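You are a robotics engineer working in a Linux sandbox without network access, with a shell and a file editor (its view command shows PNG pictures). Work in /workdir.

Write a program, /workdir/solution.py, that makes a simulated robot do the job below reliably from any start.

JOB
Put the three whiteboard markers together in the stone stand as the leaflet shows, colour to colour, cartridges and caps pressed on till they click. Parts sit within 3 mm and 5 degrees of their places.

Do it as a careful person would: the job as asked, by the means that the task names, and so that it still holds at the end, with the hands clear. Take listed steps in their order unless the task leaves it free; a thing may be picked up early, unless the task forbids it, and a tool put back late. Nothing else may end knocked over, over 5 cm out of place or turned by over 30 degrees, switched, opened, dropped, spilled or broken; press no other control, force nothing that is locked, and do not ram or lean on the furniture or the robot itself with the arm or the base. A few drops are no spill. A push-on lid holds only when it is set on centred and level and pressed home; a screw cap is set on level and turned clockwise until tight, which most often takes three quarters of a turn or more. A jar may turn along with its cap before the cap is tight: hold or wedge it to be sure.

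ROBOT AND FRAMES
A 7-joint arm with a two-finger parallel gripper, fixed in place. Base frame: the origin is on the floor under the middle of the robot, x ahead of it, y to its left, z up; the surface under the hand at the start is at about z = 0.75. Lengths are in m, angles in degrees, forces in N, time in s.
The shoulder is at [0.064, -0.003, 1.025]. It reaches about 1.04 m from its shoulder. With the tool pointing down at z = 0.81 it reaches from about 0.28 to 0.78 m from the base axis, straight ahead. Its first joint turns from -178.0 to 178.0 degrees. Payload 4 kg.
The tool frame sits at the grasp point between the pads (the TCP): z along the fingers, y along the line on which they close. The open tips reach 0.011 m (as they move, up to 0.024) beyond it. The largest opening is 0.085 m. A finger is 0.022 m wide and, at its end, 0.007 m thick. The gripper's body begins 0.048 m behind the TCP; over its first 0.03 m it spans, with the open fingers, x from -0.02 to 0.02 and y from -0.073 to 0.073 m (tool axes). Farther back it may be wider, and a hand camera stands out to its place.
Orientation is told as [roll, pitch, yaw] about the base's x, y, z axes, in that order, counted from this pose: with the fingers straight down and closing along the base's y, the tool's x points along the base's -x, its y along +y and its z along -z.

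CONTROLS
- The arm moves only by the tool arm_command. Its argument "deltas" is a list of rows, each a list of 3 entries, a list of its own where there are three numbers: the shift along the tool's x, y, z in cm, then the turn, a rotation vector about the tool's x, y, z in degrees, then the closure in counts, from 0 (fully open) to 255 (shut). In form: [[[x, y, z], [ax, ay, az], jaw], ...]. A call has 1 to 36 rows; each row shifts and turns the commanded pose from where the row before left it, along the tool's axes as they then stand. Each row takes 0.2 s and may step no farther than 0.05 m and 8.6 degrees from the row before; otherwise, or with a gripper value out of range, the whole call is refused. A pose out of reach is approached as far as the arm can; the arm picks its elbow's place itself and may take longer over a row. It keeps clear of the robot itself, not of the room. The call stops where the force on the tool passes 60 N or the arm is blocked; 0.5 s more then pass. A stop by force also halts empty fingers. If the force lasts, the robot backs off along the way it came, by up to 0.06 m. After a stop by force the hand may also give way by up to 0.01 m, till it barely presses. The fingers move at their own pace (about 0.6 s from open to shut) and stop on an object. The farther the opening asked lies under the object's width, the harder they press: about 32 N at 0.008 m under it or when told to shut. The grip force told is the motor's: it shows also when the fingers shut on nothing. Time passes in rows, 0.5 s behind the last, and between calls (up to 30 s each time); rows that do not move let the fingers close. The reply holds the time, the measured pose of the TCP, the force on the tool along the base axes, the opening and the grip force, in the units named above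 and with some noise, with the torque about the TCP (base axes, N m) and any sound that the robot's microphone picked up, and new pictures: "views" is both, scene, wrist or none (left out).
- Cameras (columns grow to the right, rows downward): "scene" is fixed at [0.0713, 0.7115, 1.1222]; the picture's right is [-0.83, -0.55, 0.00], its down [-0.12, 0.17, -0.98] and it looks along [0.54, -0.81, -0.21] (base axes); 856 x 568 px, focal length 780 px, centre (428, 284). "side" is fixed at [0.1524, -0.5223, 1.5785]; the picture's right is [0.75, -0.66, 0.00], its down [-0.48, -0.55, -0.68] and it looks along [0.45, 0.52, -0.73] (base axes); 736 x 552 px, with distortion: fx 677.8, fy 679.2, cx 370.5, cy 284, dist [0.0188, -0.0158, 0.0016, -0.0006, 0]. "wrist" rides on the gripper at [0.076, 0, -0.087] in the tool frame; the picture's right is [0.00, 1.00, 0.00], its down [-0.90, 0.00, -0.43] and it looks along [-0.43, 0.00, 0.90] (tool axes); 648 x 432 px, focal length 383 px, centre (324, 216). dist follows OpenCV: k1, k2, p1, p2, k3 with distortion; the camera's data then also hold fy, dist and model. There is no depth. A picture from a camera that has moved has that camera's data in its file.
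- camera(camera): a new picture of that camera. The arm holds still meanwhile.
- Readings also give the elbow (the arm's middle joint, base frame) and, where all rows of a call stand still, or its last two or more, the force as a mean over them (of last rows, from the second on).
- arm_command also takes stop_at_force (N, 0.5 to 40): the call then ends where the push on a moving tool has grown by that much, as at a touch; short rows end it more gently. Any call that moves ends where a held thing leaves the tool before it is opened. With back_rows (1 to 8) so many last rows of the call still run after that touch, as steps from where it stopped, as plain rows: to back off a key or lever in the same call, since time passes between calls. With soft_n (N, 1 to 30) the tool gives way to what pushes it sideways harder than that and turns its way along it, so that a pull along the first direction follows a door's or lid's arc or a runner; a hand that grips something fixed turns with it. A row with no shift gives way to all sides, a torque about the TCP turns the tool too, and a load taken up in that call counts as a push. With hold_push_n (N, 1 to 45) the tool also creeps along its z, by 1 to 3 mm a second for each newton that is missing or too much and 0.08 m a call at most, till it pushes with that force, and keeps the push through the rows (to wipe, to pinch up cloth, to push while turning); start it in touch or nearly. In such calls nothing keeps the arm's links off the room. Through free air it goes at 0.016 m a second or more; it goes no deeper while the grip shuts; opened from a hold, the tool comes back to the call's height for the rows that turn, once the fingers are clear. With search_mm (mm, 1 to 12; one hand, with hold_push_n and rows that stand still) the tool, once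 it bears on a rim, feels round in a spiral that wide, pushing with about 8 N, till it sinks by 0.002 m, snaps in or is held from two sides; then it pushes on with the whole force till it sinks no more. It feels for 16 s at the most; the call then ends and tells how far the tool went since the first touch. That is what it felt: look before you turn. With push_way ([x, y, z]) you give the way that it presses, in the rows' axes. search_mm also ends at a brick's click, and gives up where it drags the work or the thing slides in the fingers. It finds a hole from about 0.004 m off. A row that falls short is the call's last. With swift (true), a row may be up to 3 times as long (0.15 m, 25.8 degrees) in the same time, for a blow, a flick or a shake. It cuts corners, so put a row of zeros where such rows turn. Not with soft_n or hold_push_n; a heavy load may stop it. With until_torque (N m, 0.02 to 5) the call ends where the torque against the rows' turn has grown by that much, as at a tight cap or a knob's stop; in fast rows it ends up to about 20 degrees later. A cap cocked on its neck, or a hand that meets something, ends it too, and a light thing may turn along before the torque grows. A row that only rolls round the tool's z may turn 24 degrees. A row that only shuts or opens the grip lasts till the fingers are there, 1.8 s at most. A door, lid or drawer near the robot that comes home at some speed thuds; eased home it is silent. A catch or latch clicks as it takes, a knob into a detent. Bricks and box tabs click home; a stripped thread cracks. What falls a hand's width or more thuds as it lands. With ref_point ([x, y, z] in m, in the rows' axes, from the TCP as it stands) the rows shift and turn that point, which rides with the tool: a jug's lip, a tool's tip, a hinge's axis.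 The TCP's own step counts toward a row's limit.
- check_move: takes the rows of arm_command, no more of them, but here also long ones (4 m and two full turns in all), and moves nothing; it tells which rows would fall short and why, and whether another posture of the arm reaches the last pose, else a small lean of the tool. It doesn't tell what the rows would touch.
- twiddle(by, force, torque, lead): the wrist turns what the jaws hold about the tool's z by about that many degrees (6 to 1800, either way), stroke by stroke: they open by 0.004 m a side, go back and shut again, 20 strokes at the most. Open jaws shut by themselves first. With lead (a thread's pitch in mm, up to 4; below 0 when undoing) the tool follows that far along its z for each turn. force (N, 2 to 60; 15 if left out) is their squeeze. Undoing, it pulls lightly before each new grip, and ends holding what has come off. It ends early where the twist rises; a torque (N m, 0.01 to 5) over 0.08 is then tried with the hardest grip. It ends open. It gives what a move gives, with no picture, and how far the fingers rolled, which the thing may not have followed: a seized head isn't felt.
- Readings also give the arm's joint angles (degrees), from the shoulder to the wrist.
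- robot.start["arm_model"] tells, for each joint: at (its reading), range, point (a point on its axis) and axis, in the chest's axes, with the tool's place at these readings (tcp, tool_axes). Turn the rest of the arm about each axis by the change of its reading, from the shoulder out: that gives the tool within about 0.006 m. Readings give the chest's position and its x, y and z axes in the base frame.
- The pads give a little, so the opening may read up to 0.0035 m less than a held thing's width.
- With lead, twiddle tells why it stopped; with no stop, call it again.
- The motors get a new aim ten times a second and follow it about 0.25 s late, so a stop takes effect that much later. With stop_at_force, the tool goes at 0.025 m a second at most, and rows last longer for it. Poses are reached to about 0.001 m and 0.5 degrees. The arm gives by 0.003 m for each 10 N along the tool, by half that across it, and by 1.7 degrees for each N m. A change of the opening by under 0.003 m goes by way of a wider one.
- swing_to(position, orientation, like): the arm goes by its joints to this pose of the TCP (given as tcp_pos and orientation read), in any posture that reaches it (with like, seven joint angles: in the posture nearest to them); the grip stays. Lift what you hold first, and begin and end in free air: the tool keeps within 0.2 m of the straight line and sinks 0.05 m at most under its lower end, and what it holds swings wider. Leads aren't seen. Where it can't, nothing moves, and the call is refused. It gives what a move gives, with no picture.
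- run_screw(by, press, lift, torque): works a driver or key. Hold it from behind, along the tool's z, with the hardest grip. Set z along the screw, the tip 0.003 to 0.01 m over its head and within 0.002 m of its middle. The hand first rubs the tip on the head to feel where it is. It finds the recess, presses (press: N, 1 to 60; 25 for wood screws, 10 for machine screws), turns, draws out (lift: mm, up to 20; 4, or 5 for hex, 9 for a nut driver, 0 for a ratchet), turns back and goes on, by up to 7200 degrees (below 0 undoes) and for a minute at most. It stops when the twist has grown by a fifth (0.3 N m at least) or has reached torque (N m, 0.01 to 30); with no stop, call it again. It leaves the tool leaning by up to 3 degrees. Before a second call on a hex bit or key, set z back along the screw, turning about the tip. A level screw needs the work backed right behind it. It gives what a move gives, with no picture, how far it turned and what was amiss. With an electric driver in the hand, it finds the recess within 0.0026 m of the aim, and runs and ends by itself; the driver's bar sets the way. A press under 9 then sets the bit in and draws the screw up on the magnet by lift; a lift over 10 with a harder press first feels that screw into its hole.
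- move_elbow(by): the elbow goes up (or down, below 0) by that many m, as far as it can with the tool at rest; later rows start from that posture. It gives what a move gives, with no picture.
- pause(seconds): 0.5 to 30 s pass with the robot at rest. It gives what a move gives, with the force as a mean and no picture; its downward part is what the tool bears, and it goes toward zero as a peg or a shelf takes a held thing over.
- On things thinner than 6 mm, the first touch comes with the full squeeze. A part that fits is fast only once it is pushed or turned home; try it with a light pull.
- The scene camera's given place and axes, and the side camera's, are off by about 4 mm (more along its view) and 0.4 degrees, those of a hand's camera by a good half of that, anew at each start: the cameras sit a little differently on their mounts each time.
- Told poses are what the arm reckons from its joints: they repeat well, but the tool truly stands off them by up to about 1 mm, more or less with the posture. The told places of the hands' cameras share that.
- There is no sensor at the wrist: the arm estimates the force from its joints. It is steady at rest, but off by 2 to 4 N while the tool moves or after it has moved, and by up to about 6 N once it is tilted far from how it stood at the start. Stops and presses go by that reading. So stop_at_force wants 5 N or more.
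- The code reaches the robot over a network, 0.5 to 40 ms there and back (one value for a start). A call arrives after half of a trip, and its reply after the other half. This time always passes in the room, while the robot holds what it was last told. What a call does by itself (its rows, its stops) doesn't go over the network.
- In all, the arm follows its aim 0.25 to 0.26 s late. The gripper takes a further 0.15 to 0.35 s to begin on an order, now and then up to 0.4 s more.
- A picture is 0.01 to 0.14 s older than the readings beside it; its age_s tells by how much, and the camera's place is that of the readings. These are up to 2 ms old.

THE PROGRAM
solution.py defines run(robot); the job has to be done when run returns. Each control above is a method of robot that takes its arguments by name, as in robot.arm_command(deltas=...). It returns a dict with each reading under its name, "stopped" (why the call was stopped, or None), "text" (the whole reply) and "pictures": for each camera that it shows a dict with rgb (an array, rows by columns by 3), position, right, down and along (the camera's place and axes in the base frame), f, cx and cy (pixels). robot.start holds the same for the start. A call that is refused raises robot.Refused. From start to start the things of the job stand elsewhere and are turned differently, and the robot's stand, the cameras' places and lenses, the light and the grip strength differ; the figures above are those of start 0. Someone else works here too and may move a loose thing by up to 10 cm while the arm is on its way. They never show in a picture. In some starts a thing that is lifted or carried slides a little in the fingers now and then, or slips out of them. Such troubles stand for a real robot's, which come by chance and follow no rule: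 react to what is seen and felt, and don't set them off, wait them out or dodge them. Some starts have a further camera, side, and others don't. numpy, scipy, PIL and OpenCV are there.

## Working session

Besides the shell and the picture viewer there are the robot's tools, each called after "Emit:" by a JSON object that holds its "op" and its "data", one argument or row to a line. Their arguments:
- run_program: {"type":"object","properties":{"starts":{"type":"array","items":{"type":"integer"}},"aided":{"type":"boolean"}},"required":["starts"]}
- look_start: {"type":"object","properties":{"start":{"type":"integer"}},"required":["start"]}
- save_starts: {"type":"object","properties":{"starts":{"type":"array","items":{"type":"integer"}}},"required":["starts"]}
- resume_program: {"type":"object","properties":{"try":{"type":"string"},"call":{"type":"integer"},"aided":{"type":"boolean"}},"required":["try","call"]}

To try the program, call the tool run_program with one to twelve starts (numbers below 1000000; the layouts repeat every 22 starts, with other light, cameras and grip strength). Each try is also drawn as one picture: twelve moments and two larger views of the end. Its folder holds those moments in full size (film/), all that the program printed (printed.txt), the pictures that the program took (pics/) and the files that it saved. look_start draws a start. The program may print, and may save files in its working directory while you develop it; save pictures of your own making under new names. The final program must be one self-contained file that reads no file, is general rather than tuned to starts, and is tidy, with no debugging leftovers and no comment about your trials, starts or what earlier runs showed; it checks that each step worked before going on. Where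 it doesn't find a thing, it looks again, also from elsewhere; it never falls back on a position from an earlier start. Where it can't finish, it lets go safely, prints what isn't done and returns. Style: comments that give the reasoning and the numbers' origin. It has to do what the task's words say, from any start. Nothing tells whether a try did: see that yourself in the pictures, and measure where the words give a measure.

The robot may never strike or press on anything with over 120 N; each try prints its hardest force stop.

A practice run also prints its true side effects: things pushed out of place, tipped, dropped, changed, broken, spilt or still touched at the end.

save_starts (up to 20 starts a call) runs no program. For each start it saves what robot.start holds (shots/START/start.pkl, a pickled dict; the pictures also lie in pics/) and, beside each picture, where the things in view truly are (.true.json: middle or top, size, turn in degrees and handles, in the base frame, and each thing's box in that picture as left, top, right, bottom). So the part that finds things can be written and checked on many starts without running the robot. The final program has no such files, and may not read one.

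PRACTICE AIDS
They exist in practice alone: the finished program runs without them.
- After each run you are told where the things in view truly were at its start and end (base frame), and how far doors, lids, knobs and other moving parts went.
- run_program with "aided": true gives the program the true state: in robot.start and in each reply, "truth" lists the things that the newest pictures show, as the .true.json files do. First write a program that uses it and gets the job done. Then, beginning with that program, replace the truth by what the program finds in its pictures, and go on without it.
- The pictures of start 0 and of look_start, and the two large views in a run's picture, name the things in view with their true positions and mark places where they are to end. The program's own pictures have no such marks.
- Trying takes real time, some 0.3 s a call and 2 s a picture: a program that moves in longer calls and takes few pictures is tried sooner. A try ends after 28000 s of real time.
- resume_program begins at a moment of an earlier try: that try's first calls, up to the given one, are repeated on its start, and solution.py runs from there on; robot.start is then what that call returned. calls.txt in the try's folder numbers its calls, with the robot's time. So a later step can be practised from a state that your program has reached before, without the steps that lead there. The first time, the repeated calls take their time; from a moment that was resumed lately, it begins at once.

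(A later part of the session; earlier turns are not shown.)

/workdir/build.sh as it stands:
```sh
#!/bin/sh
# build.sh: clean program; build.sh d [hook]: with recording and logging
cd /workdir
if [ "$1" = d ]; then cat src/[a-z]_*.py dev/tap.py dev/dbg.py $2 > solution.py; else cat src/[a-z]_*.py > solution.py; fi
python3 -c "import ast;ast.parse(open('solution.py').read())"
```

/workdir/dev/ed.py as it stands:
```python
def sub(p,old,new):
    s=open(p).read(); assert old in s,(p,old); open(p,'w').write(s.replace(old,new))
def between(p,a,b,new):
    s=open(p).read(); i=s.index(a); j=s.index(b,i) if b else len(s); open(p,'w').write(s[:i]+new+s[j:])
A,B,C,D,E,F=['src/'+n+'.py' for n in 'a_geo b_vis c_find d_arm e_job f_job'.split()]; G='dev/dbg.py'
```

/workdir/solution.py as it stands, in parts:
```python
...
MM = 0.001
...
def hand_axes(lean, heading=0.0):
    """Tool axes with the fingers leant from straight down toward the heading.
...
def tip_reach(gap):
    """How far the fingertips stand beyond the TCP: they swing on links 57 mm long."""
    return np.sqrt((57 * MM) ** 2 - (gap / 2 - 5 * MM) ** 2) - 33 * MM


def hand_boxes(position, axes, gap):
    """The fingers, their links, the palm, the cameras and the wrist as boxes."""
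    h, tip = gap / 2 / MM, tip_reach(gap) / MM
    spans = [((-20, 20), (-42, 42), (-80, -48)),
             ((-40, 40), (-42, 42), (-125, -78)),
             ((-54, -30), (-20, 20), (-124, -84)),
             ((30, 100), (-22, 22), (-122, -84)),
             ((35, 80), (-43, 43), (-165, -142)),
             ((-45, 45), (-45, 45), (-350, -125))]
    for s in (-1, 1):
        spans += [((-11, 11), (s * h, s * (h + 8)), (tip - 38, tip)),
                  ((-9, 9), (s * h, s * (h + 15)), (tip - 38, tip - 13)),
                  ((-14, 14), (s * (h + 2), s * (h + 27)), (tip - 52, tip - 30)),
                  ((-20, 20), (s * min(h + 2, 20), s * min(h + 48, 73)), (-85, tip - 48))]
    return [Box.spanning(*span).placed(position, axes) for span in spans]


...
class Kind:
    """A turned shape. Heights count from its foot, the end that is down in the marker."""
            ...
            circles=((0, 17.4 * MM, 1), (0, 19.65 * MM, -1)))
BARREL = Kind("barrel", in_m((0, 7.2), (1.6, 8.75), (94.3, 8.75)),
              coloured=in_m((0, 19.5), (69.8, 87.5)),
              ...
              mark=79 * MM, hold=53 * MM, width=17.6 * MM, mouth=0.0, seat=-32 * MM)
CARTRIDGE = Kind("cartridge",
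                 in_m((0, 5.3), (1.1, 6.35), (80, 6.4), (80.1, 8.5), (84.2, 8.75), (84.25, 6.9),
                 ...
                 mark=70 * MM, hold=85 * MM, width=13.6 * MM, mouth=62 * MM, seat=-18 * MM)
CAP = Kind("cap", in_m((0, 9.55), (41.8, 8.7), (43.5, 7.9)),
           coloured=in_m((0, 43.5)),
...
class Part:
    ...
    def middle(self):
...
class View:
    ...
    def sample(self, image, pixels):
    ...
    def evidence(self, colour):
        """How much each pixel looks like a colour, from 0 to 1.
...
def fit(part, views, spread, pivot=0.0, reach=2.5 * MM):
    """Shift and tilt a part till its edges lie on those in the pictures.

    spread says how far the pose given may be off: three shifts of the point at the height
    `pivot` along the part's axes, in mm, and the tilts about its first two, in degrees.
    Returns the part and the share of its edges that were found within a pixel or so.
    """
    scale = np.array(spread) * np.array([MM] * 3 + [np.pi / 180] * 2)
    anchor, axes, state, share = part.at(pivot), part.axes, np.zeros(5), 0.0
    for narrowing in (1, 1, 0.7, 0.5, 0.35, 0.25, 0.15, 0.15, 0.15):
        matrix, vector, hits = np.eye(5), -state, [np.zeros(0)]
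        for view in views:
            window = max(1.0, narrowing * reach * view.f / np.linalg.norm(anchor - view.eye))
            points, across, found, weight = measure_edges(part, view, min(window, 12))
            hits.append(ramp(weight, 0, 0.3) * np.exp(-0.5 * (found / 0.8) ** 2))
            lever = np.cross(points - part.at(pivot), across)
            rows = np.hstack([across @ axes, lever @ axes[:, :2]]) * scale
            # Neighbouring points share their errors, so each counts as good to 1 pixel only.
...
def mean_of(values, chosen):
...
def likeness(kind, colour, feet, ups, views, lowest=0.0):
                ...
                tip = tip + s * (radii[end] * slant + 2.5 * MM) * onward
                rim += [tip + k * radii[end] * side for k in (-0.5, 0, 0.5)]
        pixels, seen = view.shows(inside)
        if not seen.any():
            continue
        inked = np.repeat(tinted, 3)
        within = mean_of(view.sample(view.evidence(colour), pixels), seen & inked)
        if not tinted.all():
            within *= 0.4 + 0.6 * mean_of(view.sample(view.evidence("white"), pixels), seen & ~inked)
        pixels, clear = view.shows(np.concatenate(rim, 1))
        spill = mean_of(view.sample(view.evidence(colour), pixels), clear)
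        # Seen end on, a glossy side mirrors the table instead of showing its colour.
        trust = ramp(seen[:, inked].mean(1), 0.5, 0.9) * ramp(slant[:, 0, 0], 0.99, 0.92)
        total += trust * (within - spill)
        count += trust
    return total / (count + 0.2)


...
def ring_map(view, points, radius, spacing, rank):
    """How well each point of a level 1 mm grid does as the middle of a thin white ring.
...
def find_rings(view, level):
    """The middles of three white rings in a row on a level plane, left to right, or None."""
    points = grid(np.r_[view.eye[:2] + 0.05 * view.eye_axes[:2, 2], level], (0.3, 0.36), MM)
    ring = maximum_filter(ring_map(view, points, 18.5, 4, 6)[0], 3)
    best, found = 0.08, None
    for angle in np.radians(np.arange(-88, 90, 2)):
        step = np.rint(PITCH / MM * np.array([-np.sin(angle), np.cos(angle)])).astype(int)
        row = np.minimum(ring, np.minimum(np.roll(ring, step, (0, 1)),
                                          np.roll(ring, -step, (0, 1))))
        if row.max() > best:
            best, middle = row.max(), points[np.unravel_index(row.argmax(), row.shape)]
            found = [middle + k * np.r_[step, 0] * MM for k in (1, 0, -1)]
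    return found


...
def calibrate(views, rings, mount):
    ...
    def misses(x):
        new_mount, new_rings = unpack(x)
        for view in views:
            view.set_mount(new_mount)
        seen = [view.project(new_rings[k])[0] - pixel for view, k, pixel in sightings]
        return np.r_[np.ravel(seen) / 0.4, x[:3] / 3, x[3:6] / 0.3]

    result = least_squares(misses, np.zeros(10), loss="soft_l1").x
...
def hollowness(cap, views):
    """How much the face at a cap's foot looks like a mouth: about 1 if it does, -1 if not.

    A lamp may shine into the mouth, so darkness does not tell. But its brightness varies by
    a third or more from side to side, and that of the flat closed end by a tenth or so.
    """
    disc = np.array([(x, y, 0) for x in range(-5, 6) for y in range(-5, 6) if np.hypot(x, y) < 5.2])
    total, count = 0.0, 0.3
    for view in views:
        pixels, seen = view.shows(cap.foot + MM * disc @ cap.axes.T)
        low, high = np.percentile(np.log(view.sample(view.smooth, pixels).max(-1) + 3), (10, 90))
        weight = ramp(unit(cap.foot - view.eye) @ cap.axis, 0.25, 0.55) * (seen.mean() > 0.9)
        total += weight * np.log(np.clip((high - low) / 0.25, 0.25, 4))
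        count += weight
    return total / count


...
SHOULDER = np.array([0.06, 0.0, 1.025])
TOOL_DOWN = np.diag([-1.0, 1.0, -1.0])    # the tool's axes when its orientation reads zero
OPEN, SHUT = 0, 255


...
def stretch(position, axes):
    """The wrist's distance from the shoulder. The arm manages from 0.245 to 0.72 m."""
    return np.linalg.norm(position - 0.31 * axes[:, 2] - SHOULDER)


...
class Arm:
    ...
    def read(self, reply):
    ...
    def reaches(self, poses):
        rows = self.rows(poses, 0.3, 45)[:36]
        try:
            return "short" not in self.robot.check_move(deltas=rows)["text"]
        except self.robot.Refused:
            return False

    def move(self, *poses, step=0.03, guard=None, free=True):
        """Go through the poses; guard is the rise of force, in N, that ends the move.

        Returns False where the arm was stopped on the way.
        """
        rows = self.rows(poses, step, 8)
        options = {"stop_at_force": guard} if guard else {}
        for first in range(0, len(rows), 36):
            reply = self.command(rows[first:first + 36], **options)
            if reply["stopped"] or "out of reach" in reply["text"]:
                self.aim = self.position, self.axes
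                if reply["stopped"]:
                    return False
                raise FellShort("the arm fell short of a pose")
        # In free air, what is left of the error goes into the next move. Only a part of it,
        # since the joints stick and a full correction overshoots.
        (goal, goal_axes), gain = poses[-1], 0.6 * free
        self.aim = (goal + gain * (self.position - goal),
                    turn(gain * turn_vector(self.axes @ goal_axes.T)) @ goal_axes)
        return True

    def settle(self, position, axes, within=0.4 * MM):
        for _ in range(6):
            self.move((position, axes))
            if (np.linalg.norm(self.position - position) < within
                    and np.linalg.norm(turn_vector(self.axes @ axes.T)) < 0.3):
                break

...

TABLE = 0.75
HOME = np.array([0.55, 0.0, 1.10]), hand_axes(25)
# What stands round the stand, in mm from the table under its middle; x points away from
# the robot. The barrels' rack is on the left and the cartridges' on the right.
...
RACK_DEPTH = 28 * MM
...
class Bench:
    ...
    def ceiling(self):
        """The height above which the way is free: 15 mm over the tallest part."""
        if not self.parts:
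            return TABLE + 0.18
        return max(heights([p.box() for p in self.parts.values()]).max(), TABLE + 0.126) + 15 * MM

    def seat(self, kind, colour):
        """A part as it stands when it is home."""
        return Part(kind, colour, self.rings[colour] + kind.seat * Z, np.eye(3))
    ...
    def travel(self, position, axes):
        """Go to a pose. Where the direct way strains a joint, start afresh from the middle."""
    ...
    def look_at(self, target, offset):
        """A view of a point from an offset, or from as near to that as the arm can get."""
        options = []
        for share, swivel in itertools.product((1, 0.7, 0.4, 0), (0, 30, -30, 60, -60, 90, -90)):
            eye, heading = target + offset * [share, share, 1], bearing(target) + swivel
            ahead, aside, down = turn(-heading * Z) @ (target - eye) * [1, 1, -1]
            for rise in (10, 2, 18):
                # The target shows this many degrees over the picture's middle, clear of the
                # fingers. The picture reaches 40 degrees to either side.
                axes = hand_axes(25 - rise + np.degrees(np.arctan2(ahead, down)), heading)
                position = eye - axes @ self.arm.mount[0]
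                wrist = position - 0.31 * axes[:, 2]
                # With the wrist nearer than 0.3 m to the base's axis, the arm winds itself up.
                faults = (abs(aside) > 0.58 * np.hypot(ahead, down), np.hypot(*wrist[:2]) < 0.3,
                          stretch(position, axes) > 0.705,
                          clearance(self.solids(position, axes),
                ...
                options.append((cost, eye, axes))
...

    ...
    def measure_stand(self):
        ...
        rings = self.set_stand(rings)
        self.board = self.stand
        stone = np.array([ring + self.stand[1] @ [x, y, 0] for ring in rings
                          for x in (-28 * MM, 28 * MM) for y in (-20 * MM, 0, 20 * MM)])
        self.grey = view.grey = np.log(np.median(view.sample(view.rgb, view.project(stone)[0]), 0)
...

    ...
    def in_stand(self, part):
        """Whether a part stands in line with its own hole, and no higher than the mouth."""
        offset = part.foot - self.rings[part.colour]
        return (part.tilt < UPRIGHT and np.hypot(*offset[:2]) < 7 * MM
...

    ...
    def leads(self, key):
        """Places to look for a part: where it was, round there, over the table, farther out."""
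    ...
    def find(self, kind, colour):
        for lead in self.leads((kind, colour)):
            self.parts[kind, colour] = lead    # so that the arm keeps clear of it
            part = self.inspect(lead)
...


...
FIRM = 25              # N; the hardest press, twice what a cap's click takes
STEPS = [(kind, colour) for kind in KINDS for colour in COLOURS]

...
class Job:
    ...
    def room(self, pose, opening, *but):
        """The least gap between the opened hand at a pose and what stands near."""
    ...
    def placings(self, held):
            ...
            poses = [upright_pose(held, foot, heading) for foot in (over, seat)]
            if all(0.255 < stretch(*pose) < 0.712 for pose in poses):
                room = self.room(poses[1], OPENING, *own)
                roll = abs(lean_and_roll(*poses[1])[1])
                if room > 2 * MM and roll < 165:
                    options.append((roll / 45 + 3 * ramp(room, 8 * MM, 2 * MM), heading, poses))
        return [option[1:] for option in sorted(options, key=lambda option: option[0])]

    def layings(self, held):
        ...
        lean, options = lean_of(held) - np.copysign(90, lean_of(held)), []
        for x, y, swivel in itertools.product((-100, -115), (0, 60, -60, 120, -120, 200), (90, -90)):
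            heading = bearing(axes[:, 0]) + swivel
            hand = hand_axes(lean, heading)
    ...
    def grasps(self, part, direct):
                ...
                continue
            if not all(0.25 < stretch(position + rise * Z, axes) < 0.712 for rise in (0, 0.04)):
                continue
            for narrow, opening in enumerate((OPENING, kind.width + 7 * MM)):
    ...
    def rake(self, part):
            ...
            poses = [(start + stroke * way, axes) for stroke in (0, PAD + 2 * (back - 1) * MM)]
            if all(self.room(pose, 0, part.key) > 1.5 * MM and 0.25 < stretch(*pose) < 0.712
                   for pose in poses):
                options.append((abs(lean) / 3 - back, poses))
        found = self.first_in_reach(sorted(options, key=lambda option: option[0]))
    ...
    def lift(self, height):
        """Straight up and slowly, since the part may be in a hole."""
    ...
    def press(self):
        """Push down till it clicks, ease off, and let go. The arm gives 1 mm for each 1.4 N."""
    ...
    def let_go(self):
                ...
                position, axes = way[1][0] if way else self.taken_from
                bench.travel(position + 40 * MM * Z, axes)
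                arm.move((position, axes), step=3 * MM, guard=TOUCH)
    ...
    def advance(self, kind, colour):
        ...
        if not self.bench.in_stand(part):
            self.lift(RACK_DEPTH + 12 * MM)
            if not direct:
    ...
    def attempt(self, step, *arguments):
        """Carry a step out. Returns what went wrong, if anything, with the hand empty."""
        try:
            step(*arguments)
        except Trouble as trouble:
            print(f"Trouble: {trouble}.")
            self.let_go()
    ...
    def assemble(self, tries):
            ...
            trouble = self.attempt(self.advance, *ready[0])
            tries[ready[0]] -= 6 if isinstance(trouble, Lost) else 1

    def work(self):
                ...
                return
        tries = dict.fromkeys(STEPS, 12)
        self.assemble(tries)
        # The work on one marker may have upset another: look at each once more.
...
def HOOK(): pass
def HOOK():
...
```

```bash
cd /workdir; cp -r src dev/src_023; cat > /tmp/e.py <<'E'
exec(open('dev/ed.py').read())
sub(A,'''    """How far the fingertips stand beyond the TCP: they swing on links 57 mm long."""
''','''    """How far the fingertips stand beyond the TCP: from 11 mm when open to 24 mm when shut.

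    In between they swing on links 57 mm long.
    """
''')
sub(A,'''    """The fingers, their links, the palm, the cameras and the wrist as boxes."""
    h, tip = gap / 2 / MM, tip_reach(gap) / MM
    spans = [((-20, 20), (-42, 42), (-80, -48)),
             ((-40, 40), (-42, 42), (-125, -78)),
             ((-54, -30), (-20, 20), (-124, -84)),
             ((30, 100), (-22, 22), (-122, -84)),
             ((35, 80), (-43, 43), (-165, -142)),
             ((-45, 45), (-45, 45), (-350, -125))]
    for s in (-1, 1):
''','''    """The hand at a pose as boxes, which are given in mm along the tool's axes."""
    h, tip = gap / 2 / MM, tip_reach(gap) / MM
    spans = [((-20, 20), (-42, 42), (-80, -48)),        # the palm
             ((-40, 40), (-42, 42), (-125, -78)),       # the motor behind it
             ((-54, -30), (-20, 20), (-124, -84)),      # a block on its side
             ((30, 100), (-22, 22), (-122, -84)),       # the camera and its bracket
             ((35, 80), (-43, 43), (-165, -142)),       # the housing behind the camera
             ((-45, 45), (-45, 45), (-350, -125))]      # the wrist
    for s in (-1, 1):    # each finger: its pad, and three ever wider links
''')
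sub(A,'''BARREL = Kind("barrel",''','''# A white tube with a coloured foot and a coloured band; the pads hold it above its middle.
BARREL = Kind("barrel",''')
sub(A,'''CARTRIDGE = Kind("cartridge",''','''# A rod with a collar, a neck and a nib. It is held by the neck, so the pads press on the collar.
CARTRIDGE = Kind("cartridge",''')
sub(A,'''CAP = Kind("cap",''','''# A slight cone, widest at its mouth, so the pads wedge on it as they press.
CAP = Kind("cap",''')
sub(B,'''            within *= 0.4 + 0.6 * mean_of(view.sample(view.evidence("white"), pixels), seen & ~inked)
''','''            white = mean_of(view.sample(view.evidence("white"), pixels), seen & ~inked)
            within *= 0.4 + 0.6 * white
''')
sub(B,'''    scale = np.array(spread) * np.array([MM] * 3 + [np.pi / 180] * 2)
''','''    scale = np.array(spread) * np.array([MM] * 3 + [np.pi / 180] * 2)
    # Gauss-Newton steps with the spread as the prior, seeking the edges ever more narrowly.
''')
sub(C,'''    ring = maximum_filter(ring_map(view, points, 18.5, 4, 6)[0], 3)
    best, found = 0.08, None
''','''    ring = maximum_filter(ring_map(view, points, 18.5, 4, 6)[0], 3)
    best, found = 0.08, None    # even the faintest of the three must stand out by 8 %
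''')
sub(C,'''        return np.r_[np.ravel(seen) / 0.4, x[:3] / 3, x[3:6] / 0.3]
''','''        return np.r_[np.ravel(seen) / 0.4, x[:3] / 3, x[3:6] / 0.3]    # a ring is seen to 0.4 px
''')
sub(C,'''    disc = np.array([(x, y, 0) for x in range(-5, 6) for y in range(-5, 6) if np.hypot(x, y) < 5.2])
''','''    disc = np.array([(x, y, 0) for x in range(-5, 6) for y in range(-5, 6) if x * x + y * y < 27])
''')
sub(D,'''OPEN, SHUT = 0, 255
''','''WRIST = 0.31                              # from the TCP back to the joint where the wrist bends
OPEN, SHUT = 0, 255
''')
sub(D,'''    return np.linalg.norm(position - 0.31 * axes[:, 2] - SHOULDER)
''','''    return np.linalg.norm(position - WRIST * axes[:, 2] - SHOULDER)


def in_reach(*poses):
    """Whether the arm can take these poses, with a little to spare."""
    return all(0.255 < stretch(*pose) < 0.712 for pose in poses)
''')
sub(D,'''        rows = self.rows(poses, 0.3, 45)[:36]
''','''        """Ask the robot whether it can go through the poses; for that, long rows will do."""
        rows = self.rows(poses, 0.3, 45)[:36]
''')
sub(D,'''        Returns False where the arm was stopped on the way.
''','''        step is the length of a row of 0.2 s. free says that nothing is touched on the way.
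        Returns False where the arm was stopped.
''')
sub(D,'''    def settle(self, position, axes, within=0.4 * MM):
''','''    def settle(self, position, axes, within=0.4 * MM):
        """One move ends up to 1 mm off its pose; a few more take that out."""
''')
sub(E,'''wrist = position - 0.31 * axes[:, 2]''','''wrist = position - WRIST * axes[:, 2]''')
sub(E,'''TABLE = 0.75
HOME = np.array([0.55, 0.0, 1.10]), hand_axes(25)
''','''TABLE = 0.75
HOME = np.array([0.55, 0.0, 1.10]), hand_axes(25)    # high over the table, every joint at ease
''')
sub(E,'''        """The height above which the way is free: 15 mm over the tallest part."""
        if not self.parts:
            return TABLE + 0.18
''','''        """The height above which the way is free: 15 mm over the tallest part.

        A cartridge in its rack stands 126 mm over the table, a finished marker 161 mm.
        """
        if not self.parts:
            return TABLE + 0.18
''')
sub(E,'''        self.board = self.stand
        stone =''','''        self.board = self.stand
        # The grey stone beside the rings tells the light's tint; inside each ring is its colour.
        stone =''')
sub(E,'''        """Whether a part stands in line with its own hole, and no higher than the mouth."""
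''','''        """Whether a part stands in line with its own hole, and has entered it.

        Its foot is hidden, and a tilt that is seen wrong by 2 degrees puts it 4 mm off.
        """
''')
sub(E,'''        for lead in self.leads((kind, colour)):
''','''        """Follow the leads till a near look bears one out."""
        for lead in self.leads((kind, colour)):
''')
sub(F,'''            if all(0.255 < stretch(*pose) < 0.712 for pose in poses):
''','''            if in_reach(*poses):
''')
sub(F,'''                if room > 2 * MM and roll < 165:
''','''                if room > 2 * MM and roll < 165:    # the last joint ends at 175
''')
sub(F,'''            if not all(0.25 < stretch(position + rise * Z, axes) < 0.712 for rise in (0, 0.04)):
''','''            if not in_reach((position, axes), (position + LIFT * Z, axes)):
''')
sub(F,'''            if all(self.room(pose, 0, part.key) > 1.5 * MM and 0.25 < stretch(*pose) < 0.712
                   for pose in poses):
''','''            if in_reach(*poses) and min(self.room(pose, 0, part.key) for pose in poses) > 1.5 * MM:
''')
sub(F,'''STEPS = [''','''LIFT = 40 * MM         # frees a part from a hole of a rack or of the stand
STEPS = [''')
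sub(F,"self.lift(RACK_DEPTH + 12 * MM)","self.lift(LIFT)")
sub(F,"bench.travel(position + 40 * MM * Z, axes)","bench.travel(position + LIFT * Z, axes)")
sub(F,'''        for x, y, swivel in itertools.product((-100, -115), (0, 60, -60, 120, -120, 200), (90, -90)):
''','''        spots = itertools.product((-100, -115), (0, 60, -60, 120, -120, 200))
        for (x, y), swivel in itertools.product(spots, (90, -90)):
''')
sub(F,'''        """Carry a step out. Returns what went wrong, if anything, with the hand empty."""
        try:
            step(*arguments)
        except Trouble as trouble:
''','''        """Carry a step out. Returns what went wrong, if anything, with the hand empty."""
        try:
            step(*arguments)
        except (Trouble, ValueError) as trouble:    # the latter from a fit with nothing to go by
''')
sub(F,'''        tries = dict.fromkeys(STEPS, 12)
''','''        # A part takes two tries: one to put it in, one to see it there. The rest are for slips.
        tries = dict.fromkeys(STEPS, 12)
''')
sub(F,'''            tries[ready[0]] -= 6 if isinstance(trouble, Lost) else 1
''','''            tries[ready[0]] -= 6 if isinstance(trouble, Lost) else 1    # two full searches will do
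''')
E
python3 /tmp/e.py; ./build.sh; awk 'length>100{print FILENAME": "FNR": "length}' solution.py; python3 -m pyflakes solution.py 2>&1 | head; wc -l solution.py; python3 - <<'E'
import ast,re
s=open('/workdir/solution.py').read(); t=ast.parse(s)
names=[n.name for n in ast.walk(t) if isinstance(n,(ast.FunctionDef,ast.ClassDef))]+[x.id for n in t.body if isinstance(n,ast.Assign) for x in ast.walk(n.targets[0]) if isinstance(x,ast.Name)]
print([n for n in names if len(re.findall(r'\b'+n+r'\b',s))<2])
E
```

```text
python3.13: No module named pyflakes
1614 solution.py
['run', '__str__']
```

```bash
cd /workdir; grep -c "TAP\|HOOK\|truth" solution.py
```

```text
0
```

Emit:
{"op": "run_program", "data": {
  "starts": [440,444,446,451,454,455,457,459,460,461,442,448]
}}

```text
start 440: the program ran to its end; ended at 607 s after 438 calls; force stops 0; side effects: none; picture: runs/024_start440/film.png
truly, at the start (base frame, m): black marker barrel middle [0.63, 0.195, 0.806], turned -90.0 degrees; red marker barrel middle [0.63, 0.14, 0.806], turned -90.0 degrees; blue marker barrel middle [0.63, 0.25, 0.806], turned -90.0 degrees; black ink cartridge middle [0.69, -0.29, 0.817], turned -90.0 degrees; black ribbed cap middle [0.624, -0.363, 0.772], turned -175.0 degrees; red ink cartridge middle [0.69, -0.18, 0.817], turned -90.0 degrees; red ribbed cap middle [0.583, -0.049, 0.781], turned -164.0 degrees; blue ink cartridge middle [0.69, -0.235, 0.817], turned -90.0 degrees; blue ribbed cap middle [0.526, 0.057, 0.781], turned 3.0 degrees; scribble pad middle [0.595, -0.45, 0.754], turned -98.0 degrees; paper drawer middle [0.439, -0.198, 0.649], slid to 0.0 (shut 0.0, open 0.3)
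truly, at the end (base frame, m): black marker barrel middle [0.649, 0.04, 0.816], turned -160.0 degrees; red marker barrel middle [0.649, -0.02, 0.816], turned -105.0 degrees; blue marker barrel middle [0.65, -0.08, 0.816], turned -105.0 degrees; black ink cartridge middle [0.649, 0.04, 0.842], turned -45.0 degrees; black ribbed cap middle [0.649, 0.04, 0.889], turned -144.0 degrees; red ink cartridge middle [0.649, -0.02, 0.842], turned -45.0 degrees; red ribbed cap middle [0.649, -0.02, 0.889], turned -149.0 degrees; blue ink cartridge middle [0.65, -0.08, 0.842], turned -75.0 degrees; blue ribbed cap middle [0.65, -0.08, 0.889], turned 20.0 degrees; stone marker stand middle [0.65, -0.02, 0.78], turned -90.0 degrees; marker work board middle [0.65, -0.02, 0.768], turned -90.0 degrees; marker leaflet middle [0.902, -0.01, 0.883], turned -90.0 degrees
truly, parts that move: paper drawer slides from 0 (shut) to 300 (open) mm: 0 at the start, 0 to 0 on the way, 0 at the end; binder clip lever turns from 0 (shut) to 38 (open) degrees: -0 at the start, -0 to -0 on the way, -0 at the end; case lid turns from 0 (shut) to 170 (open) degrees: -0 at the start, -0 to -0 on the way, -0 at the end
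Trouble: the blue cap slipped out of the fingers.
All three markers are together.

start 444: the program ran to its end; ended at 537 s after 378 calls; force stops 0; side effects: none; picture: runs/024_start444/film.png
truly, at the start (base frame, m): black marker barrel middle [0.68, 0.095, 0.806], turned -90.0 degrees; red marker barrel middle [0.68, 0.04, 0.806], turned -90.0 degrees; blue marker barrel middle [0.68, 0.15, 0.806], turned -90.0 degrees; black ink cartridge middle [0.74, -0.39, 0.817], turned -90.0 degrees; black ribbed cap middle [0.675, -0.35, 0.781], turned 121.0 degrees; red ink cartridge middle [0.74, -0.28, 0.817], turned -90.0 degrees; red ribbed cap middle [0.578, -0.356, 0.781], turned 36.0 degrees; blue ink cartridge middle [0.74, -0.335, 0.817], turned -90.0 degrees; blue ribbed cap middle [0.562, -0.466, 0.772], turned -160.0 degrees; wooden bead middle [0.586, 0.258, 0.771], turned -90.0 degrees; wooden bead middle [0.6, 0.251, 0.771], turned -65.0 degrees; wooden bead middle [0.615, 0.244, 0.771], turned -40.0 degrees; wooden bead middle [0.629, 0.237, 0.771], turned -14.0 degrees; wooden bead middle [0.643, 0.23, 0.771], turned 10.0 degrees; wooden bead middle [0.595, 0.271, 0.771], turned 35.0 degrees; stone marker stand middle [0.7, -0.12, 0.78], turned -90.0 degrees
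truly, at the end (base frame, m): black marker barrel middle [0.7, -0.06, 0.816], turned -150.0 degrees; red marker barrel middle [0.7, -0.12, 0.816], turned -89.0 degrees; blue marker barrel middle [0.7, -0.18, 0.816], turned -103.0 degrees; black ink cartridge middle [0.7, -0.06, 0.842], turned -30.0 degrees; black ribbed cap middle [0.7, -0.06, 0.889], turned 150.0 degrees; red ink cartridge middle [0.7, -0.12, 0.842], turned -45.0 degrees; red ribbed cap middle [0.7, -0.12, 0.889], turned 66.0 degrees; blue ink cartridge middle [0.7, -0.18, 0.842], turned -60.0 degrees; blue ribbed cap middle [0.7, -0.18, 0.889], turned -114.0 degrees; stone marker stand middle [0.7, -0.12, 0.78], turned -90.0 degrees; marker work board middle [0.7, -0.12, 0.768], turned -90.0 degrees; wooden bead middle [0.643, 0.23, 0.771], turned 10.0 degrees; wooden bead middle [0.629, 0.237, 0.771], turned -14.0 degrees; wooden bead middle [0.615, 0.244, 0.771], turned -40.0 degrees; wooden bead middle [0.6, 0.251, 0.771], turned -65.0 degrees; wooden bead middle [0.586, 0.258, 0.771], turned -90.0 degrees
truly, parts that move: paper drawer slides from 0 (shut) to 300 (open) mm: 0 at the start, 0 to 0 on the way, 0 at the end; binder clip lever turns from 0 (shut) to 38 (open) degrees: -0 at the start, -0 to -0 on the way, -0 at the end; case lid turns from 0 (shut) to 170 (open) degrees: -0 at the start, -0 to -0 on the way, -0 at the end
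All three markers are together.

start 446: the program ran to its end; ended at 559 s after 405 calls; force stops 0; side effects: none; picture: runs/024_start446/film.png
truly, at the start (base frame, m): black marker barrel middle [0.63, 0.245, 0.806], turned -90.0 degrees; red marker barrel middle [0.63, 0.19, 0.806], turned -90.0 degrees; blue marker barrel middle [0.63, 0.3, 0.806], turned -90.0 degrees; black ink cartridge middle [0.69, -0.24, 0.817], turned -90.0 degrees; black ribbed cap middle [0.724, -0.121, 0.781], turned -82.0 degrees; red ink cartridge middle [0.69, -0.13, 0.817], turned -90.0 degrees; red ribbed cap middle [0.466, -0.049, 0.772], turned -42.0 degrees; blue ink cartridge middle [0.69, -0.185, 0.817], turned -90.0 degrees; blue ribbed cap middle [0.486, -0.234, 0.772], turned 151.0 degrees; scribble pad middle [0.595, -0.4, 0.754], turned -98.0 degrees; paper drawer middle [0.439, -0.148, 0.649], slid to 0.0 (shut 0.0, open 0.3); stone marker stand middle [0.65, 0.03, 0.78], turned -90.0 degrees; marker work board middle [0.65, 0.03, 0.768], turned -90.0 degrees
truly, at the end (base frame, m): black marker barrel middle [0.65, 0.09, 0.816], turned -134.0 degrees; red marker barrel middle [0.65, 0.03, 0.816], turned -106.0 degrees; blue marker barrel middle [0.65, -0.03, 0.816], turned -120.0 degrees; black ink cartridge middle [0.65, 0.09, 0.842], turned -30.0 degrees; black ribbed cap middle [0.65, 0.09, 0.889], turned -66.0 degrees; red ink cartridge middle [0.65, 0.03, 0.842], turned -46.0 degrees; red ribbed cap middle [0.65, 0.03, 0.889], turned -43.0 degrees; blue ink cartridge middle [0.65, -0.03, 0.842], turned -75.0 degrees; blue ribbed cap middle [0.65, -0.03, 0.889], turned -179.0 degrees; stone marker stand middle [0.65,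 0.03, 0.78], turned -90.0 degrees; marker work board middle [0.65, 0.03, 0.768], turned -90.0 degrees; marker leaflet middle [0.902, 0.04, 0.883], turned -90.0 degrees
truly, parts that move: paper drawer slides from 0 (shut) to 300 (open) mm: 0 at the start, 0 to 0 on the way, 0 at the end; case lid turns from 0 (shut) to 170 (open) degrees: -0 at the start, -0 to -0 on the way, -0 at the end
All three markers are together.

start 451: the program ran to its end; ended at 528 s after 380 calls; force stops 0; side effects: none; picture: runs/024_start451/film.png
truly, at the start (base frame, m): black marker barrel middle [0.63, 0.195, 0.806], turned -90.0 degrees; red marker barrel middle [0.63, 0.14, 0.806], turned -90.0 degrees; blue marker barrel middle [0.63, 0.25, 0.806], turned -90.0 degrees; black ink cartridge middle [0.69, -0.29, 0.817], turned -90.0 degrees; black ribbed cap middle [0.727, -0.076, 0.781], turned 62.0 degrees; red ink cartridge middle [0.69, -0.18, 0.817], turned -90.0 degrees; red ribbed cap middle [0.584, 0.089, 0.781], turned -112.0 degrees; blue ink cartridge middle [0.69, -0.235, 0.817], turned -90.0 degrees; blue ribbed cap middle [0.557, 0.151, 0.781], turned 166.0 degrees; stone marker stand middle [0.65, -0.02, 0.78], turned -90.0 degrees; marker work board middle [0.65, -0.02, 0.768], turned -90.0 degrees; paper drawer middle [0.439, -0.198, 0.649], slid to 0.0 (shut 0.0, open 0.3); marker leaflet middle [0.902, -0.01, 0.883], turned -90.0 degrees
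truly, at the end (base frame, m): black marker barrel middle [0.65, 0.039, 0.816], turned -153.0 degrees; red marker barrel middle [0.65, -0.02, 0.816], turned -105.0 degrees; blue marker barrel middle [0.65, -0.08, 0.816], turned -105.0 degrees; black ink cartridge middle [0.65, 0.039, 0.842], turned -44.0 degrees; black ribbed cap middle [0.65, 0.039, 0.889], turned 63.0 degrees; red ink cartridge middle [0.65, -0.02, 0.842], turned -45.0 degrees; red ribbed cap middle [0.65, -0.02, 0.889], turned -128.0 degrees; blue ink cartridge middle [0.65, -0.08, 0.842], turned -75.0 degrees; blue ribbed cap middle [0.65, -0.08, 0.889], turned 151.0 degrees; stone marker stand middle [0.65, -0.02, 0.78], turned -90.0 degrees; marker work board middle [0.65, -0.02, 0.768], turned -90.0 degrees; marker leaflet middle [0.902, -0.01, 0.883], turned -90.0 degrees
truly, parts that move: paper drawer slides from 0 (shut) to 300 (open) mm: 0 at the start, 0 to 0 on the way, 0 at the end; case lid turns from 0 (shut) to 170 (open) degrees: -0 at the start, -0 to -0 on the way, -0 at the end
All three markers are together.

start 454: the program ran to its end; ended at 565 s after 397 calls; force stops 0; side effects: none; picture: runs/024_start454/film.png
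truly, at the start (base frame, m): black marker barrel middle [0.58, 0.145, 0.806], turned -90.0 degrees; red marker barrel middle [0.58, 0.09, 0.806], turned -90.0 degrees; blue marker barrel middle [0.58, 0.2, 0.806], turned -90.0 degrees; black ink cartridge middle [0.64, -0.34, 0.817], turned -90.0 degrees; black ribbed cap middle [0.68, -0.293, 0.781], turned 152.0 degrees; red ink cartridge middle [0.64, -0.23, 0.817], turned -90.0 degrees; red ribbed cap middle [0.731, -0.06, 0.781], turned -26.0 degrees; blue ink cartridge middle [0.64, -0.285, 0.817], turned -90.0 degrees; blue ribbed cap middle [0.535, -0.372, 0.781], turned 17.0 degrees; wooden bead middle [0.5, 0.301, 0.771], turned -65.0 degrees; wooden bead middle [0.515, 0.294, 0.771], turned -40.0 degrees; wooden bead middle [0.529, 0.287, 0.771], turned -14.0 degrees; wooden bead middle [0.486, 0.308, 0.771], turned -90.0 degrees; wooden bead middle [0.543, 0.28, 0.771], turned 10.0 degrees; wooden bead middle [0.509, 0.314, 0.771], turned 60.0 degrees; wooden bead middle [0.523, 0.307, 0.771], turned 85.0 degrees
truly, at the end (base frame, m): black marker barrel middle [0.601, -0.01, 0.816], turned -133.0 degrees; red marker barrel middle [0.6, -0.069, 0.816], turned -104.0 degrees; blue marker barrel middle [0.6, -0.13, 0.816], turned -105.0 degrees; black ink cartridge middle [0.601, -0.01, 0.842], turned -45.0 degrees; black ribbed cap middle [0.601, -0.01, 0.889], turned 152.0 degrees; red ink cartridge middle [0.6, -0.069, 0.842], turned -45.0 degrees; red ribbed cap middle [0.6, -0.069, 0.889], turned -25.0 degrees; blue ink cartridge middle [0.6, -0.13, 0.842], turned -60.0 degrees; blue ribbed cap middle [0.6, -0.13, 0.889], turned 84.0 degrees; stone marker stand middle [0.6, -0.07, 0.78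], turned -90.0 degrees; marker work board middle [0.6, -0.07, 0.768], turned -90.0 degrees; marker leaflet middle [0.852, -0.06, 0.883], turned -90.0 degrees; wooden bead middle [0.543, 0.28, 0.771], turned 10.0 degrees; wooden bead middle [0.529, 0.287, 0.771], turned -14.0 degrees; wooden bead middle [0.551, 0.293, 0.771], turned 135.0 degrees; wooden bead middle [0.515, 0.294, 0.771], turned -40.0 degrees
truly, parts that move: paper drawer slides from 0 (shut) to 300 (open) mm: 0 at the start, 0 to 0 on the way, 0 at the end; binder clip lever turns from 0 (shut) to 38 (open) degrees: -0 at the start, -0 to -0 on the way, -0 at the end; case lid turns from 0 (shut) to 170 (open) degrees: -0 at the start, -0 to -0 on the way, -0 at the end
All three markers are together.

start 455: the program ran to its end; ended at 503 s after 357 calls; force stops 0; side effects: none; picture: runs/024_start455/film.png
truly, at the start (base frame, m): black marker barrel middle [0.63, 0.095, 0.806], turned -90.0 degrees; red marker barrel middle [0.63, 0.04, 0.806], turned -90.0 degrees; blue marker barrel middle [0.63, 0.15, 0.806], turned -90.0 degrees; black ink cartridge middle [0.69, -0.39, 0.817], turned -90.0 degrees; black ribbed cap middle [0.572, -0.191, 0.781], turned -142.0 degrees; red ink cartridge middle [0.69, -0.28, 0.817], turned -90.0 degrees; red ribbed cap middle [0.546, -0.147, 0.781], turned 102.0 degrees; blue ink cartridge middle [0.69, -0.335, 0.817], turned -90.0 degrees; blue ribbed cap middle [0.777, -0.149, 0.781], turned 81.0 degrees; stone marker stand middle [0.65, -0.12, 0.78], turned -90.0 degrees; marker work board middle [0.65, -0.12, 0.768], turned -90.0 degrees; paper drawer middle [0.439, -0.298, 0.649], slid to 0.0 (shut 0.0, open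 0.3); scribble pad middle [0.595, -0.55, 0.754], turned -98.0 degrees
truly, at the end (base frame, m): black marker barrel middle [0.65, -0.06, 0.816], turned -149.0 degrees; red marker barrel middle [0.65, -0.12, 0.816], turned -90.0 degrees; blue marker barrel middle [0.65, -0.181, 0.816], turned -106.0 degrees; black ink cartridge middle [0.65, -0.06, 0.842], turned -45.0 degrees; black ribbed cap middle [0.65, -0.06, 0.889], turned -111.0 degrees; red ink cartridge middle [0.65, -0.12, 0.842], turned -45.0 degrees; red ribbed cap middle [0.65, -0.12, 0.889], turned 116.0 degrees; blue ink cartridge middle [0.65, -0.181, 0.842], turned -60.0 degrees; blue ribbed cap middle [0.65, -0.181, 0.889], turned 96.0 degrees; stone marker stand middle [0.65, -0.12, 0.78], turned -90.0 degrees; marker work board middle [0.65, -0.12, 0.768], turned -90.0 degrees; wooden bead middle [0.593, 0.23, 0.771], turned 10.0 degrees; wooden bead middle [0.579, 0.237, 0.771], turned -14.0 degrees; wooden bead middle [0.565, 0.244, 0.771], turned -40.0 degrees; wooden bead middle [0.601, 0.243, 0.771], turned 135.0 degrees; wooden bead middle [0.55, 0.251, 0.771], turned -65.0 degrees
truly, parts that move: paper drawer slides from 0 (shut) to 300 (open) mm: 0 at the start, 0 to 0 on the way, 0 at the end; case lid turns from 0 (shut) to 170 (open) degrees: -0 at the start, -0 to -0 on the way, -0 at the end
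All three markers are together.

start 457: the program ran to its end; ended at 513 s after 347 calls; force stops 0; side effects: none; picture: runs/024_start457/film.png
truly, at the start (base frame, m): black marker barrel middle [0.63, 0.045, 0.806], turned -90.0 degrees; red marker barrel middle [0.63, -0.01, 0.806], turned -90.0 degrees; blue marker barrel middle [0.63, 0.1, 0.806], turned -90.0 degrees; black ink cartridge middle [0.69, -0.44, 0.817], turned -90.0 degrees; black ribbed cap middle [0.572, -0.17, 0.781], turned -158.0 degrees; red ink cartridge middle [0.69, -0.33, 0.817], turned -90.0 degrees; red ribbed cap middle [0.625, -0.416, 0.781], turned 120.0 degrees; blue ink cartridge middle [0.69, -0.385, 0.817], turned -90.0 degrees; blue ribbed cap middle [0.618, -0.368, 0.781], turned 47.0 degrees; wooden bead middle [0.536, 0.208, 0.771], turned -90.0 degrees; wooden bead middle [0.55, 0.201, 0.771], turned -65.0 degrees; wooden bead middle [0.565, 0.194, 0.771], turned -40.0 degrees; wooden bead middle [0.545, 0.221, 0.771], turned 35.0 degrees; wooden bead middle [0.579, 0.187, 0.771], turned -14.0 degrees; wooden bead middle [0.559, 0.214, 0.771], turned 60.0 degrees; wooden bead middle [0.593, 0.18, 0.771], turned 10.0 degrees
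truly, at the end (base frame, m): black marker barrel middle [0.649, -0.11, 0.816], turned -165.0 degrees; red marker barrel middle [0.65, -0.17, 0.816], turned -89.0 degrees; blue marker barrel middle [0.65, -0.231, 0.816], turned -105.0 degrees; black ink cartridge middle [0.649, -0.11, 0.842], turned -60.0 degrees; black ribbed cap middle [0.649, -0.11, 0.889], turned -157.0 degrees; red ink cartridge middle [0.65, -0.17, 0.842], turned -45.0 degrees; red ribbed cap middle [0.65, -0.17, 0.889], turned 166.0 degrees; blue ink cartridge middle [0.65, -0.231, 0.842], turned -60.0 degrees; blue ribbed cap middle [0.65, -0.231, 0.889], turned 76.0 degrees; stone marker stand middle [0.65, -0.17, 0.78], turned -90.0 degrees; wooden bead middle [0.593, 0.18, 0.771], turned 10.0 degrees; wooden bead middle [0.579, 0.187, 0.771], turned -14.0 degrees; wooden bead middle [0.565, 0.194, 0.771], turned -40.0 degrees; wooden bead middle [0.601, 0.193, 0.771], turned 135.0 degrees; wooden bead middle [0.55, 0.201, 0.771], turned -65.0 degrees; wooden bead middle [0.588, 0.2, 0.771], turned 109.0 degrees
truly, parts that move: paper drawer slides from 0 (shut) to 300 (open) mm: 0 at the start, 0 to 0 on the way, 0 at the end; binder clip lever turns from 0 (shut) to 38 (open) degrees: -0 at the start, -0 to -0 on the way, -0 at the end; case lid turns from 0 (shut) to 170 (open) degrees: -0 at the start, -0 to -0 on the way, -0 at the end
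All three markers are together.

start 459: the program ran to its end; ended at 527 s after 366 calls; force stops 0; side effects: none; picture: runs/024_start459/film.png
truly, at the start (base frame, m): black marker barrel middle [0.58, 0.145, 0.806], turned -90.0 degrees; red marker barrel middle [0.58, 0.09, 0.806], turned -90.0 degrees; blue marker barrel middle [0.58, 0.2, 0.806], turned -90.0 degrees; black ink cartridge middle [0.64, -0.34, 0.817], turned -90.0 degrees; black ribbed cap middle [0.593, -0.245, 0.781], turned -145.0 degrees; red ink cartridge middle [0.64, -0.23, 0.817], turned -90.0 degrees; red ribbed cap middle [0.715, -0.181, 0.781], turned -56.0 degrees; blue ink cartridge middle [0.64, -0.285, 0.817], turned -90.0 degrees; blue ribbed cap middle [0.705, -0.056, 0.781], turned 113.0 degrees; stone marker stand middle [0.6, -0.07, 0.78], turned -90.0 degrees; marker work board middle [0.6, -0.07, 0.768], turned -90.0 degrees; wooden bead middle [0.543, 0.28, 0.771], turned 10.0 degrees; wooden bead middle [0.529, 0.287, 0.771], turned -14.0 degrees; wooden bead middle [0.515, 0.294, 0.771], turned -40.0 degrees; wooden bead middle [0.5, 0.301, 0.771], turned -65.0 degrees; wooden bead middle [0.551, 0.293, 0.771], turned 135.0 degrees
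truly, at the end (base frame, m): black marker barrel middle [0.601, -0.011, 0.816], turned -150.0 degrees; red marker barrel middle [0.6, -0.07, 0.816], turned -105.0 degrees; blue marker barrel middle [0.601, -0.13, 0.816], turned -104.0 degrees; black ink cartridge middle [0.601, -0.011, 0.842], turned -45.0 degrees; black ribbed cap middle [0.601, -0.011, 0.889], turned -145.0 degrees; red ink cartridge middle [0.6, -0.07, 0.842], turned -45.0 degrees; red ribbed cap middle [0.6, -0.07, 0.889], turned -41.0 degrees; blue ink cartridge middle [0.601, -0.13, 0.842], turned -60.0 degrees; blue ribbed cap middle [0.601, -0.13, 0.889], turned 112.0 degrees; stone marker stand middle [0.6, -0.07, 0.78], turned -90.0 degrees; marker work board middle [0.6, -0.07, 0.768], turned -90.0 degrees; marker leaflet middle [0.852, -0.06, 0.883], turned -90.0 degrees; wooden bead middle [0.543, 0.28, 0.771], turned 10.0 degrees; wooden bead middle [0.529, 0.287, 0.771], turned -14.0 degrees; wooden bead middle [0.551, 0.293, 0.771], turned 135.0 degrees; wooden bead middle [0.515, 0.294, 0.771], turned -40.0 degrees
truly, parts that move: binder clip lever turns from 0 (shut) to 38 (open) degrees: -0 at the start, -0 to -0 on the way, -0 at the end; case lid turns from 0 (shut) to 170 (open) degrees: -0 at the start, -0 to -0 on the way, -0 at the end
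All three markers are together.

start 460: the program ran to its end; ended at 517 s after 363 calls; force stops 0; side effects: none; picture: runs/024_start460/film.png
truly, at the start (base frame, m): black marker barrel middle [0.58, 0.345, 0.806], turned -90.0 degrees; red marker barrel middle [0.58, 0.29, 0.806], turned -90.0 degrees; blue marker barrel middle [0.58, 0.4, 0.806], turned -90.0 degrees; black ink cartridge middle [0.64, -0.14, 0.817], turned -90.0 degrees; black ribbed cap middle [0.724, 0.102, 0.781], turned -39.0 degrees; red ink cartridge middle [0.64, -0.03, 0.817], turned -90.0 degrees; red ribbed cap middle [0.49, -0.056, 0.781], turned -116.0 degrees; blue ink cartridge middle [0.64, -0.085, 0.817], turned -90.0 degrees; blue ribbed cap middle [0.505, 0.108, 0.781], turned 55.0 degrees; scribble pad middle [0.545, -0.3, 0.754], turned -98.0 degrees; stone marker stand middle [0.6, 0.13, 0.78], turned -90.0 degrees; marker work board middle [0.6, 0.13, 0.768], turned -90.0 degrees; paper drawer middle [0.389, -0.048, 0.649], slid to 0.0 (shut 0.0, open 0.3)
truly, at the end (base frame, m): black marker barrel middle [0.6, 0.189, 0.816], turned -135.0 degrees; red marker barrel middle [0.6, 0.129, 0.816], turned -105.0 degrees; blue marker barrel middle [0.599, 0.07, 0.816], turned -120.0 degrees; black ink cartridge middle [0.6, 0.189, 0.842], turned -30.0 degrees; black ribbed cap middle [0.6, 0.189, 0.889], turned -38.0 degrees; red ink cartridge middle [0.6, 0.129, 0.842], turned -30.0 degrees; red ribbed cap middle [0.6, 0.129, 0.889], turned -86.0 degrees; blue ink cartridge middle [0.599, 0.07, 0.842], turned -75.0 degrees; blue ribbed cap middle [0.599, 0.07, 0.889], turned 41.0 degrees; stone marker stand middle [0.6, 0.13, 0.78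], turned -90.0 degrees; marker work board middle [0.6, 0.13, 0.768], turned -90.0 degrees; marker leaflet middle [0.852, 0.14, 0.883], turned -90.0 degrees
truly, parts that move: paper drawer slides from 0 (shut) to 300 (open) mm: 0 at the start, 0 to 0 on the way, 0 at the end; binder clip lever turns from 0 (shut) to 38 (open) degrees: -0 at the start, -0 to -0 on the way, -0 at the end; case lid turns from 0 (shut) to 170 (open) degrees: -0 at the start, -0 to -0 on the way, -0 at the end
All three markers are together.

start 461: the program ran to its end; ended at 558 s after 387 calls; force stops 0; side effects: none; picture: runs/024_start461/film.png
truly, at the start (base frame, m): black marker barrel middle [0.58, 0.345, 0.806], turned -90.0 degrees; red marker barrel middle [0.58, 0.29, 0.806], turned -90.0 degrees; blue marker barrel middle [0.58, 0.4, 0.806], turned -90.0 degrees; black ink cartridge middle [0.64, -0.14, 0.817], turned -90.0 degrees; black ribbed cap middle [0.582, -0.036, 0.781], turned 8.0 degrees; red ink cartridge middle [0.64, -0.03, 0.817], turned -90.0 degrees; red ribbed cap middle [0.719, 0.024, 0.781], turned 48.0 degrees; blue ink cartridge middle [0.64, -0.085, 0.817], turned -90.0 degrees; blue ribbed cap middle [0.534, 0.028, 0.781], turned -106.0 degrees; stone marker stand middle [0.6, 0.13, 0.78], turned -90.0 degrees; marker work board middle [0.6, 0.13, 0.768], turned -90.0 degrees
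truly, at the end (base frame, m): black marker barrel middle [0.6, 0.19, 0.816], turned -135.0 degrees; red marker barrel middle [0.6, 0.129, 0.816], turned -105.0 degrees; blue marker barrel middle [0.6, 0.07, 0.816], turned -125.0 degrees; black ink cartridge middle [0.6, 0.19, 0.842], turned -30.0 degrees; black ribbed cap middle [0.6, 0.19, 0.889], turned 24.0 degrees; red ink cartridge middle [0.6, 0.129, 0.842], turned -30.0 degrees; red ribbed cap middle [0.6, 0.129, 0.889], turned 62.0 degrees; blue ink cartridge middle [0.6, 0.07, 0.842], turned -75.0 degrees; blue ribbed cap middle [0.6, 0.07, 0.889], turned -106.0 degrees; stone marker stand middle [0.6, 0.13, 0.78], turned -90.0 degrees; marker work board middle [0.6, 0.13, 0.768], turned -90.0 degrees; marker leaflet middle [0.852, 0.14, 0.883], turned -90.0 degrees
truly, parts that move: paper drawer slides from 0 (shut) to 300 (open) mm: 0 at the start, 0 to 0 on the way, 0 at the end; case lid turns from 0 (shut) to 170 (open) degrees: -0 at the start, -0 to -0 on the way, -0 at the end
All three markers are together.

start 442: the program ran to its end; ended at 625 s after 410 calls; force stops 0; side effects: none; picture: runs/024_start442/film.png
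truly, at the start (base frame, m): black marker barrel middle [0.73, 0.145, 0.806], turned -90.0 degrees; red marker barrel middle [0.73, 0.09, 0.806], turned -90.0 degrees; blue marker barrel middle [0.73, 0.2, 0.806], turned -90.0 degrees; black ink cartridge middle [0.79, -0.34, 0.817], turned -90.0 degrees; black ribbed cap middle [0.648, -0.151, 0.781], turned -141.0 degrees; red ink cartridge middle [0.79, -0.23, 0.817], turned -90.0 degrees; red ribbed cap middle [0.579, 0.024, 0.759], turned -109.0 degrees; blue ink cartridge middle [0.79, -0.285, 0.817], turned -90.0 degrees; blue ribbed cap middle [0.766, 0.079, 0.781], turned 140.0 degrees
truly, at the end (base frame, m): black marker barrel middle [0.75, -0.01, 0.816], turned -150.0 degrees; red marker barrel middle [0.75, -0.07, 0.816], turned -90.0 degrees; blue marker barrel middle [0.75, -0.13, 0.816], turned -105.0 degrees; black ink cartridge middle [0.75, -0.01, 0.842], turned -45.0 degrees; black ribbed cap middle [0.75, -0.01, 0.889], turned -127.0 degrees; red ink cartridge middle [0.75, -0.07, 0.842], turned -46.0 degrees; red ribbed cap middle [0.75, -0.07, 0.889], turned -2.0 degrees; blue ink cartridge middle [0.75, -0.13, 0.842], turned -75.0 degrees; blue ribbed cap middle [0.75, -0.13, 0.889], turned 124.0 degrees; stone marker stand middle [0.75, -0.07, 0.78], turned -90.0 degrees; marker work board middle [0.75, -0.07, 0.768], turned -90.0 degrees
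truly, parts that move: paper drawer slides from 0 (shut) to 300 (open) mm: 0 at the start, 0 to 0 on the way, 0 at the end; case lid turns from 0 (shut) to 170 (open) degrees: -0 at the start, -0 to -0 on the way, -0 at the end
Trouble: the red cap is not where it was a moment ago.
All three markers are together.

start 448: the program ran to its end; ended at 555 s after 373 calls; force stops 0; side effects: none; picture: runs/024_start448/film.png
truly, at the start (base frame, m): black marker barrel middle [0.63, 0.245, 0.806], turned -90.0 degrees; red marker barrel middle [0.63, 0.19, 0.806], turned -90.0 degrees; blue marker barrel middle [0.63, 0.3, 0.806], turned -90.0 degrees; black ink cartridge middle [0.69, -0.24, 0.817], turned -90.0 degrees; black ribbed cap middle [0.573, -0.029, 0.781], turned 20.0 degrees; red ink cartridge middle [0.69, -0.13, 0.817], turned -90.0 degrees; red ribbed cap middle [0.618, -0.178, 0.781], turned -115.0 degrees; blue ink cartridge middle [0.69, -0.185, 0.817], turned -90.0 degrees; blue ribbed cap middle [0.574, -0.31, 0.764], turned 30.0 degrees; wooden bead middle [0.536, 0.408, 0.771], turned -90.0 degrees; wooden bead middle [0.55, 0.401, 0.771], turned -65.0 degrees; wooden bead middle [0.545, 0.421, 0.771], turned 35.0 degrees; wooden bead middle [0.565, 0.394, 0.771], turned -40.0 degrees; wooden bead middle [0.559, 0.414, 0.771], turned 60.0 degrees; wooden bead middle [0.579, 0.387, 0.771], turned -14.0 degrees; wooden bead middle [0.55, 0.435, 0.771], turned 160.0 degrees
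truly, at the end (base frame, m): black marker barrel middle [0.65, 0.09, 0.816], turned -137.0 degrees; red marker barrel middle [0.651, 0.03, 0.816], turned -91.0 degrees; blue marker barrel middle [0.65, -0.03, 0.816], turned -120.0 degrees; black ink cartridge middle [0.65, 0.09, 0.842], turned -30.0 degrees; black ribbed cap middle [0.65, 0.09, 0.889], turned 34.0 degrees; red ink cartridge middle [0.651, 0.03, 0.842], turned -46.0 degrees; red ribbed cap middle [0.651, 0.03, 0.889], turned -103.0 degrees; blue ink cartridge middle [0.65, -0.03, 0.842], turned -75.0 degrees; blue ribbed cap middle [0.65, -0.03, 0.889], turned -14.0 degrees; stone marker stand middle [0.65, 0.03, 0.78], turned -90.0 degrees; marker work board middle [0.65, 0.03, 0.768], turned -90.0 degrees; marker leaflet middle [0.902, 0.04, 0.883], turned -90.0 degrees
truly, parts that move: paper drawer slides from 0 (shut) to 300 (open) mm: 0 at the start, 0 to 0 on the way, 0 at the end; binder clip lever turns from 0 (shut) to 38 (open) degrees: -0 at the start, -0 to -0 on the way, -0 at the end; case lid turns from 0 (shut) to 170 (open) degrees: -0 at the start, -0 to -0 on the way, -0 at the end
All three markers are together.
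```

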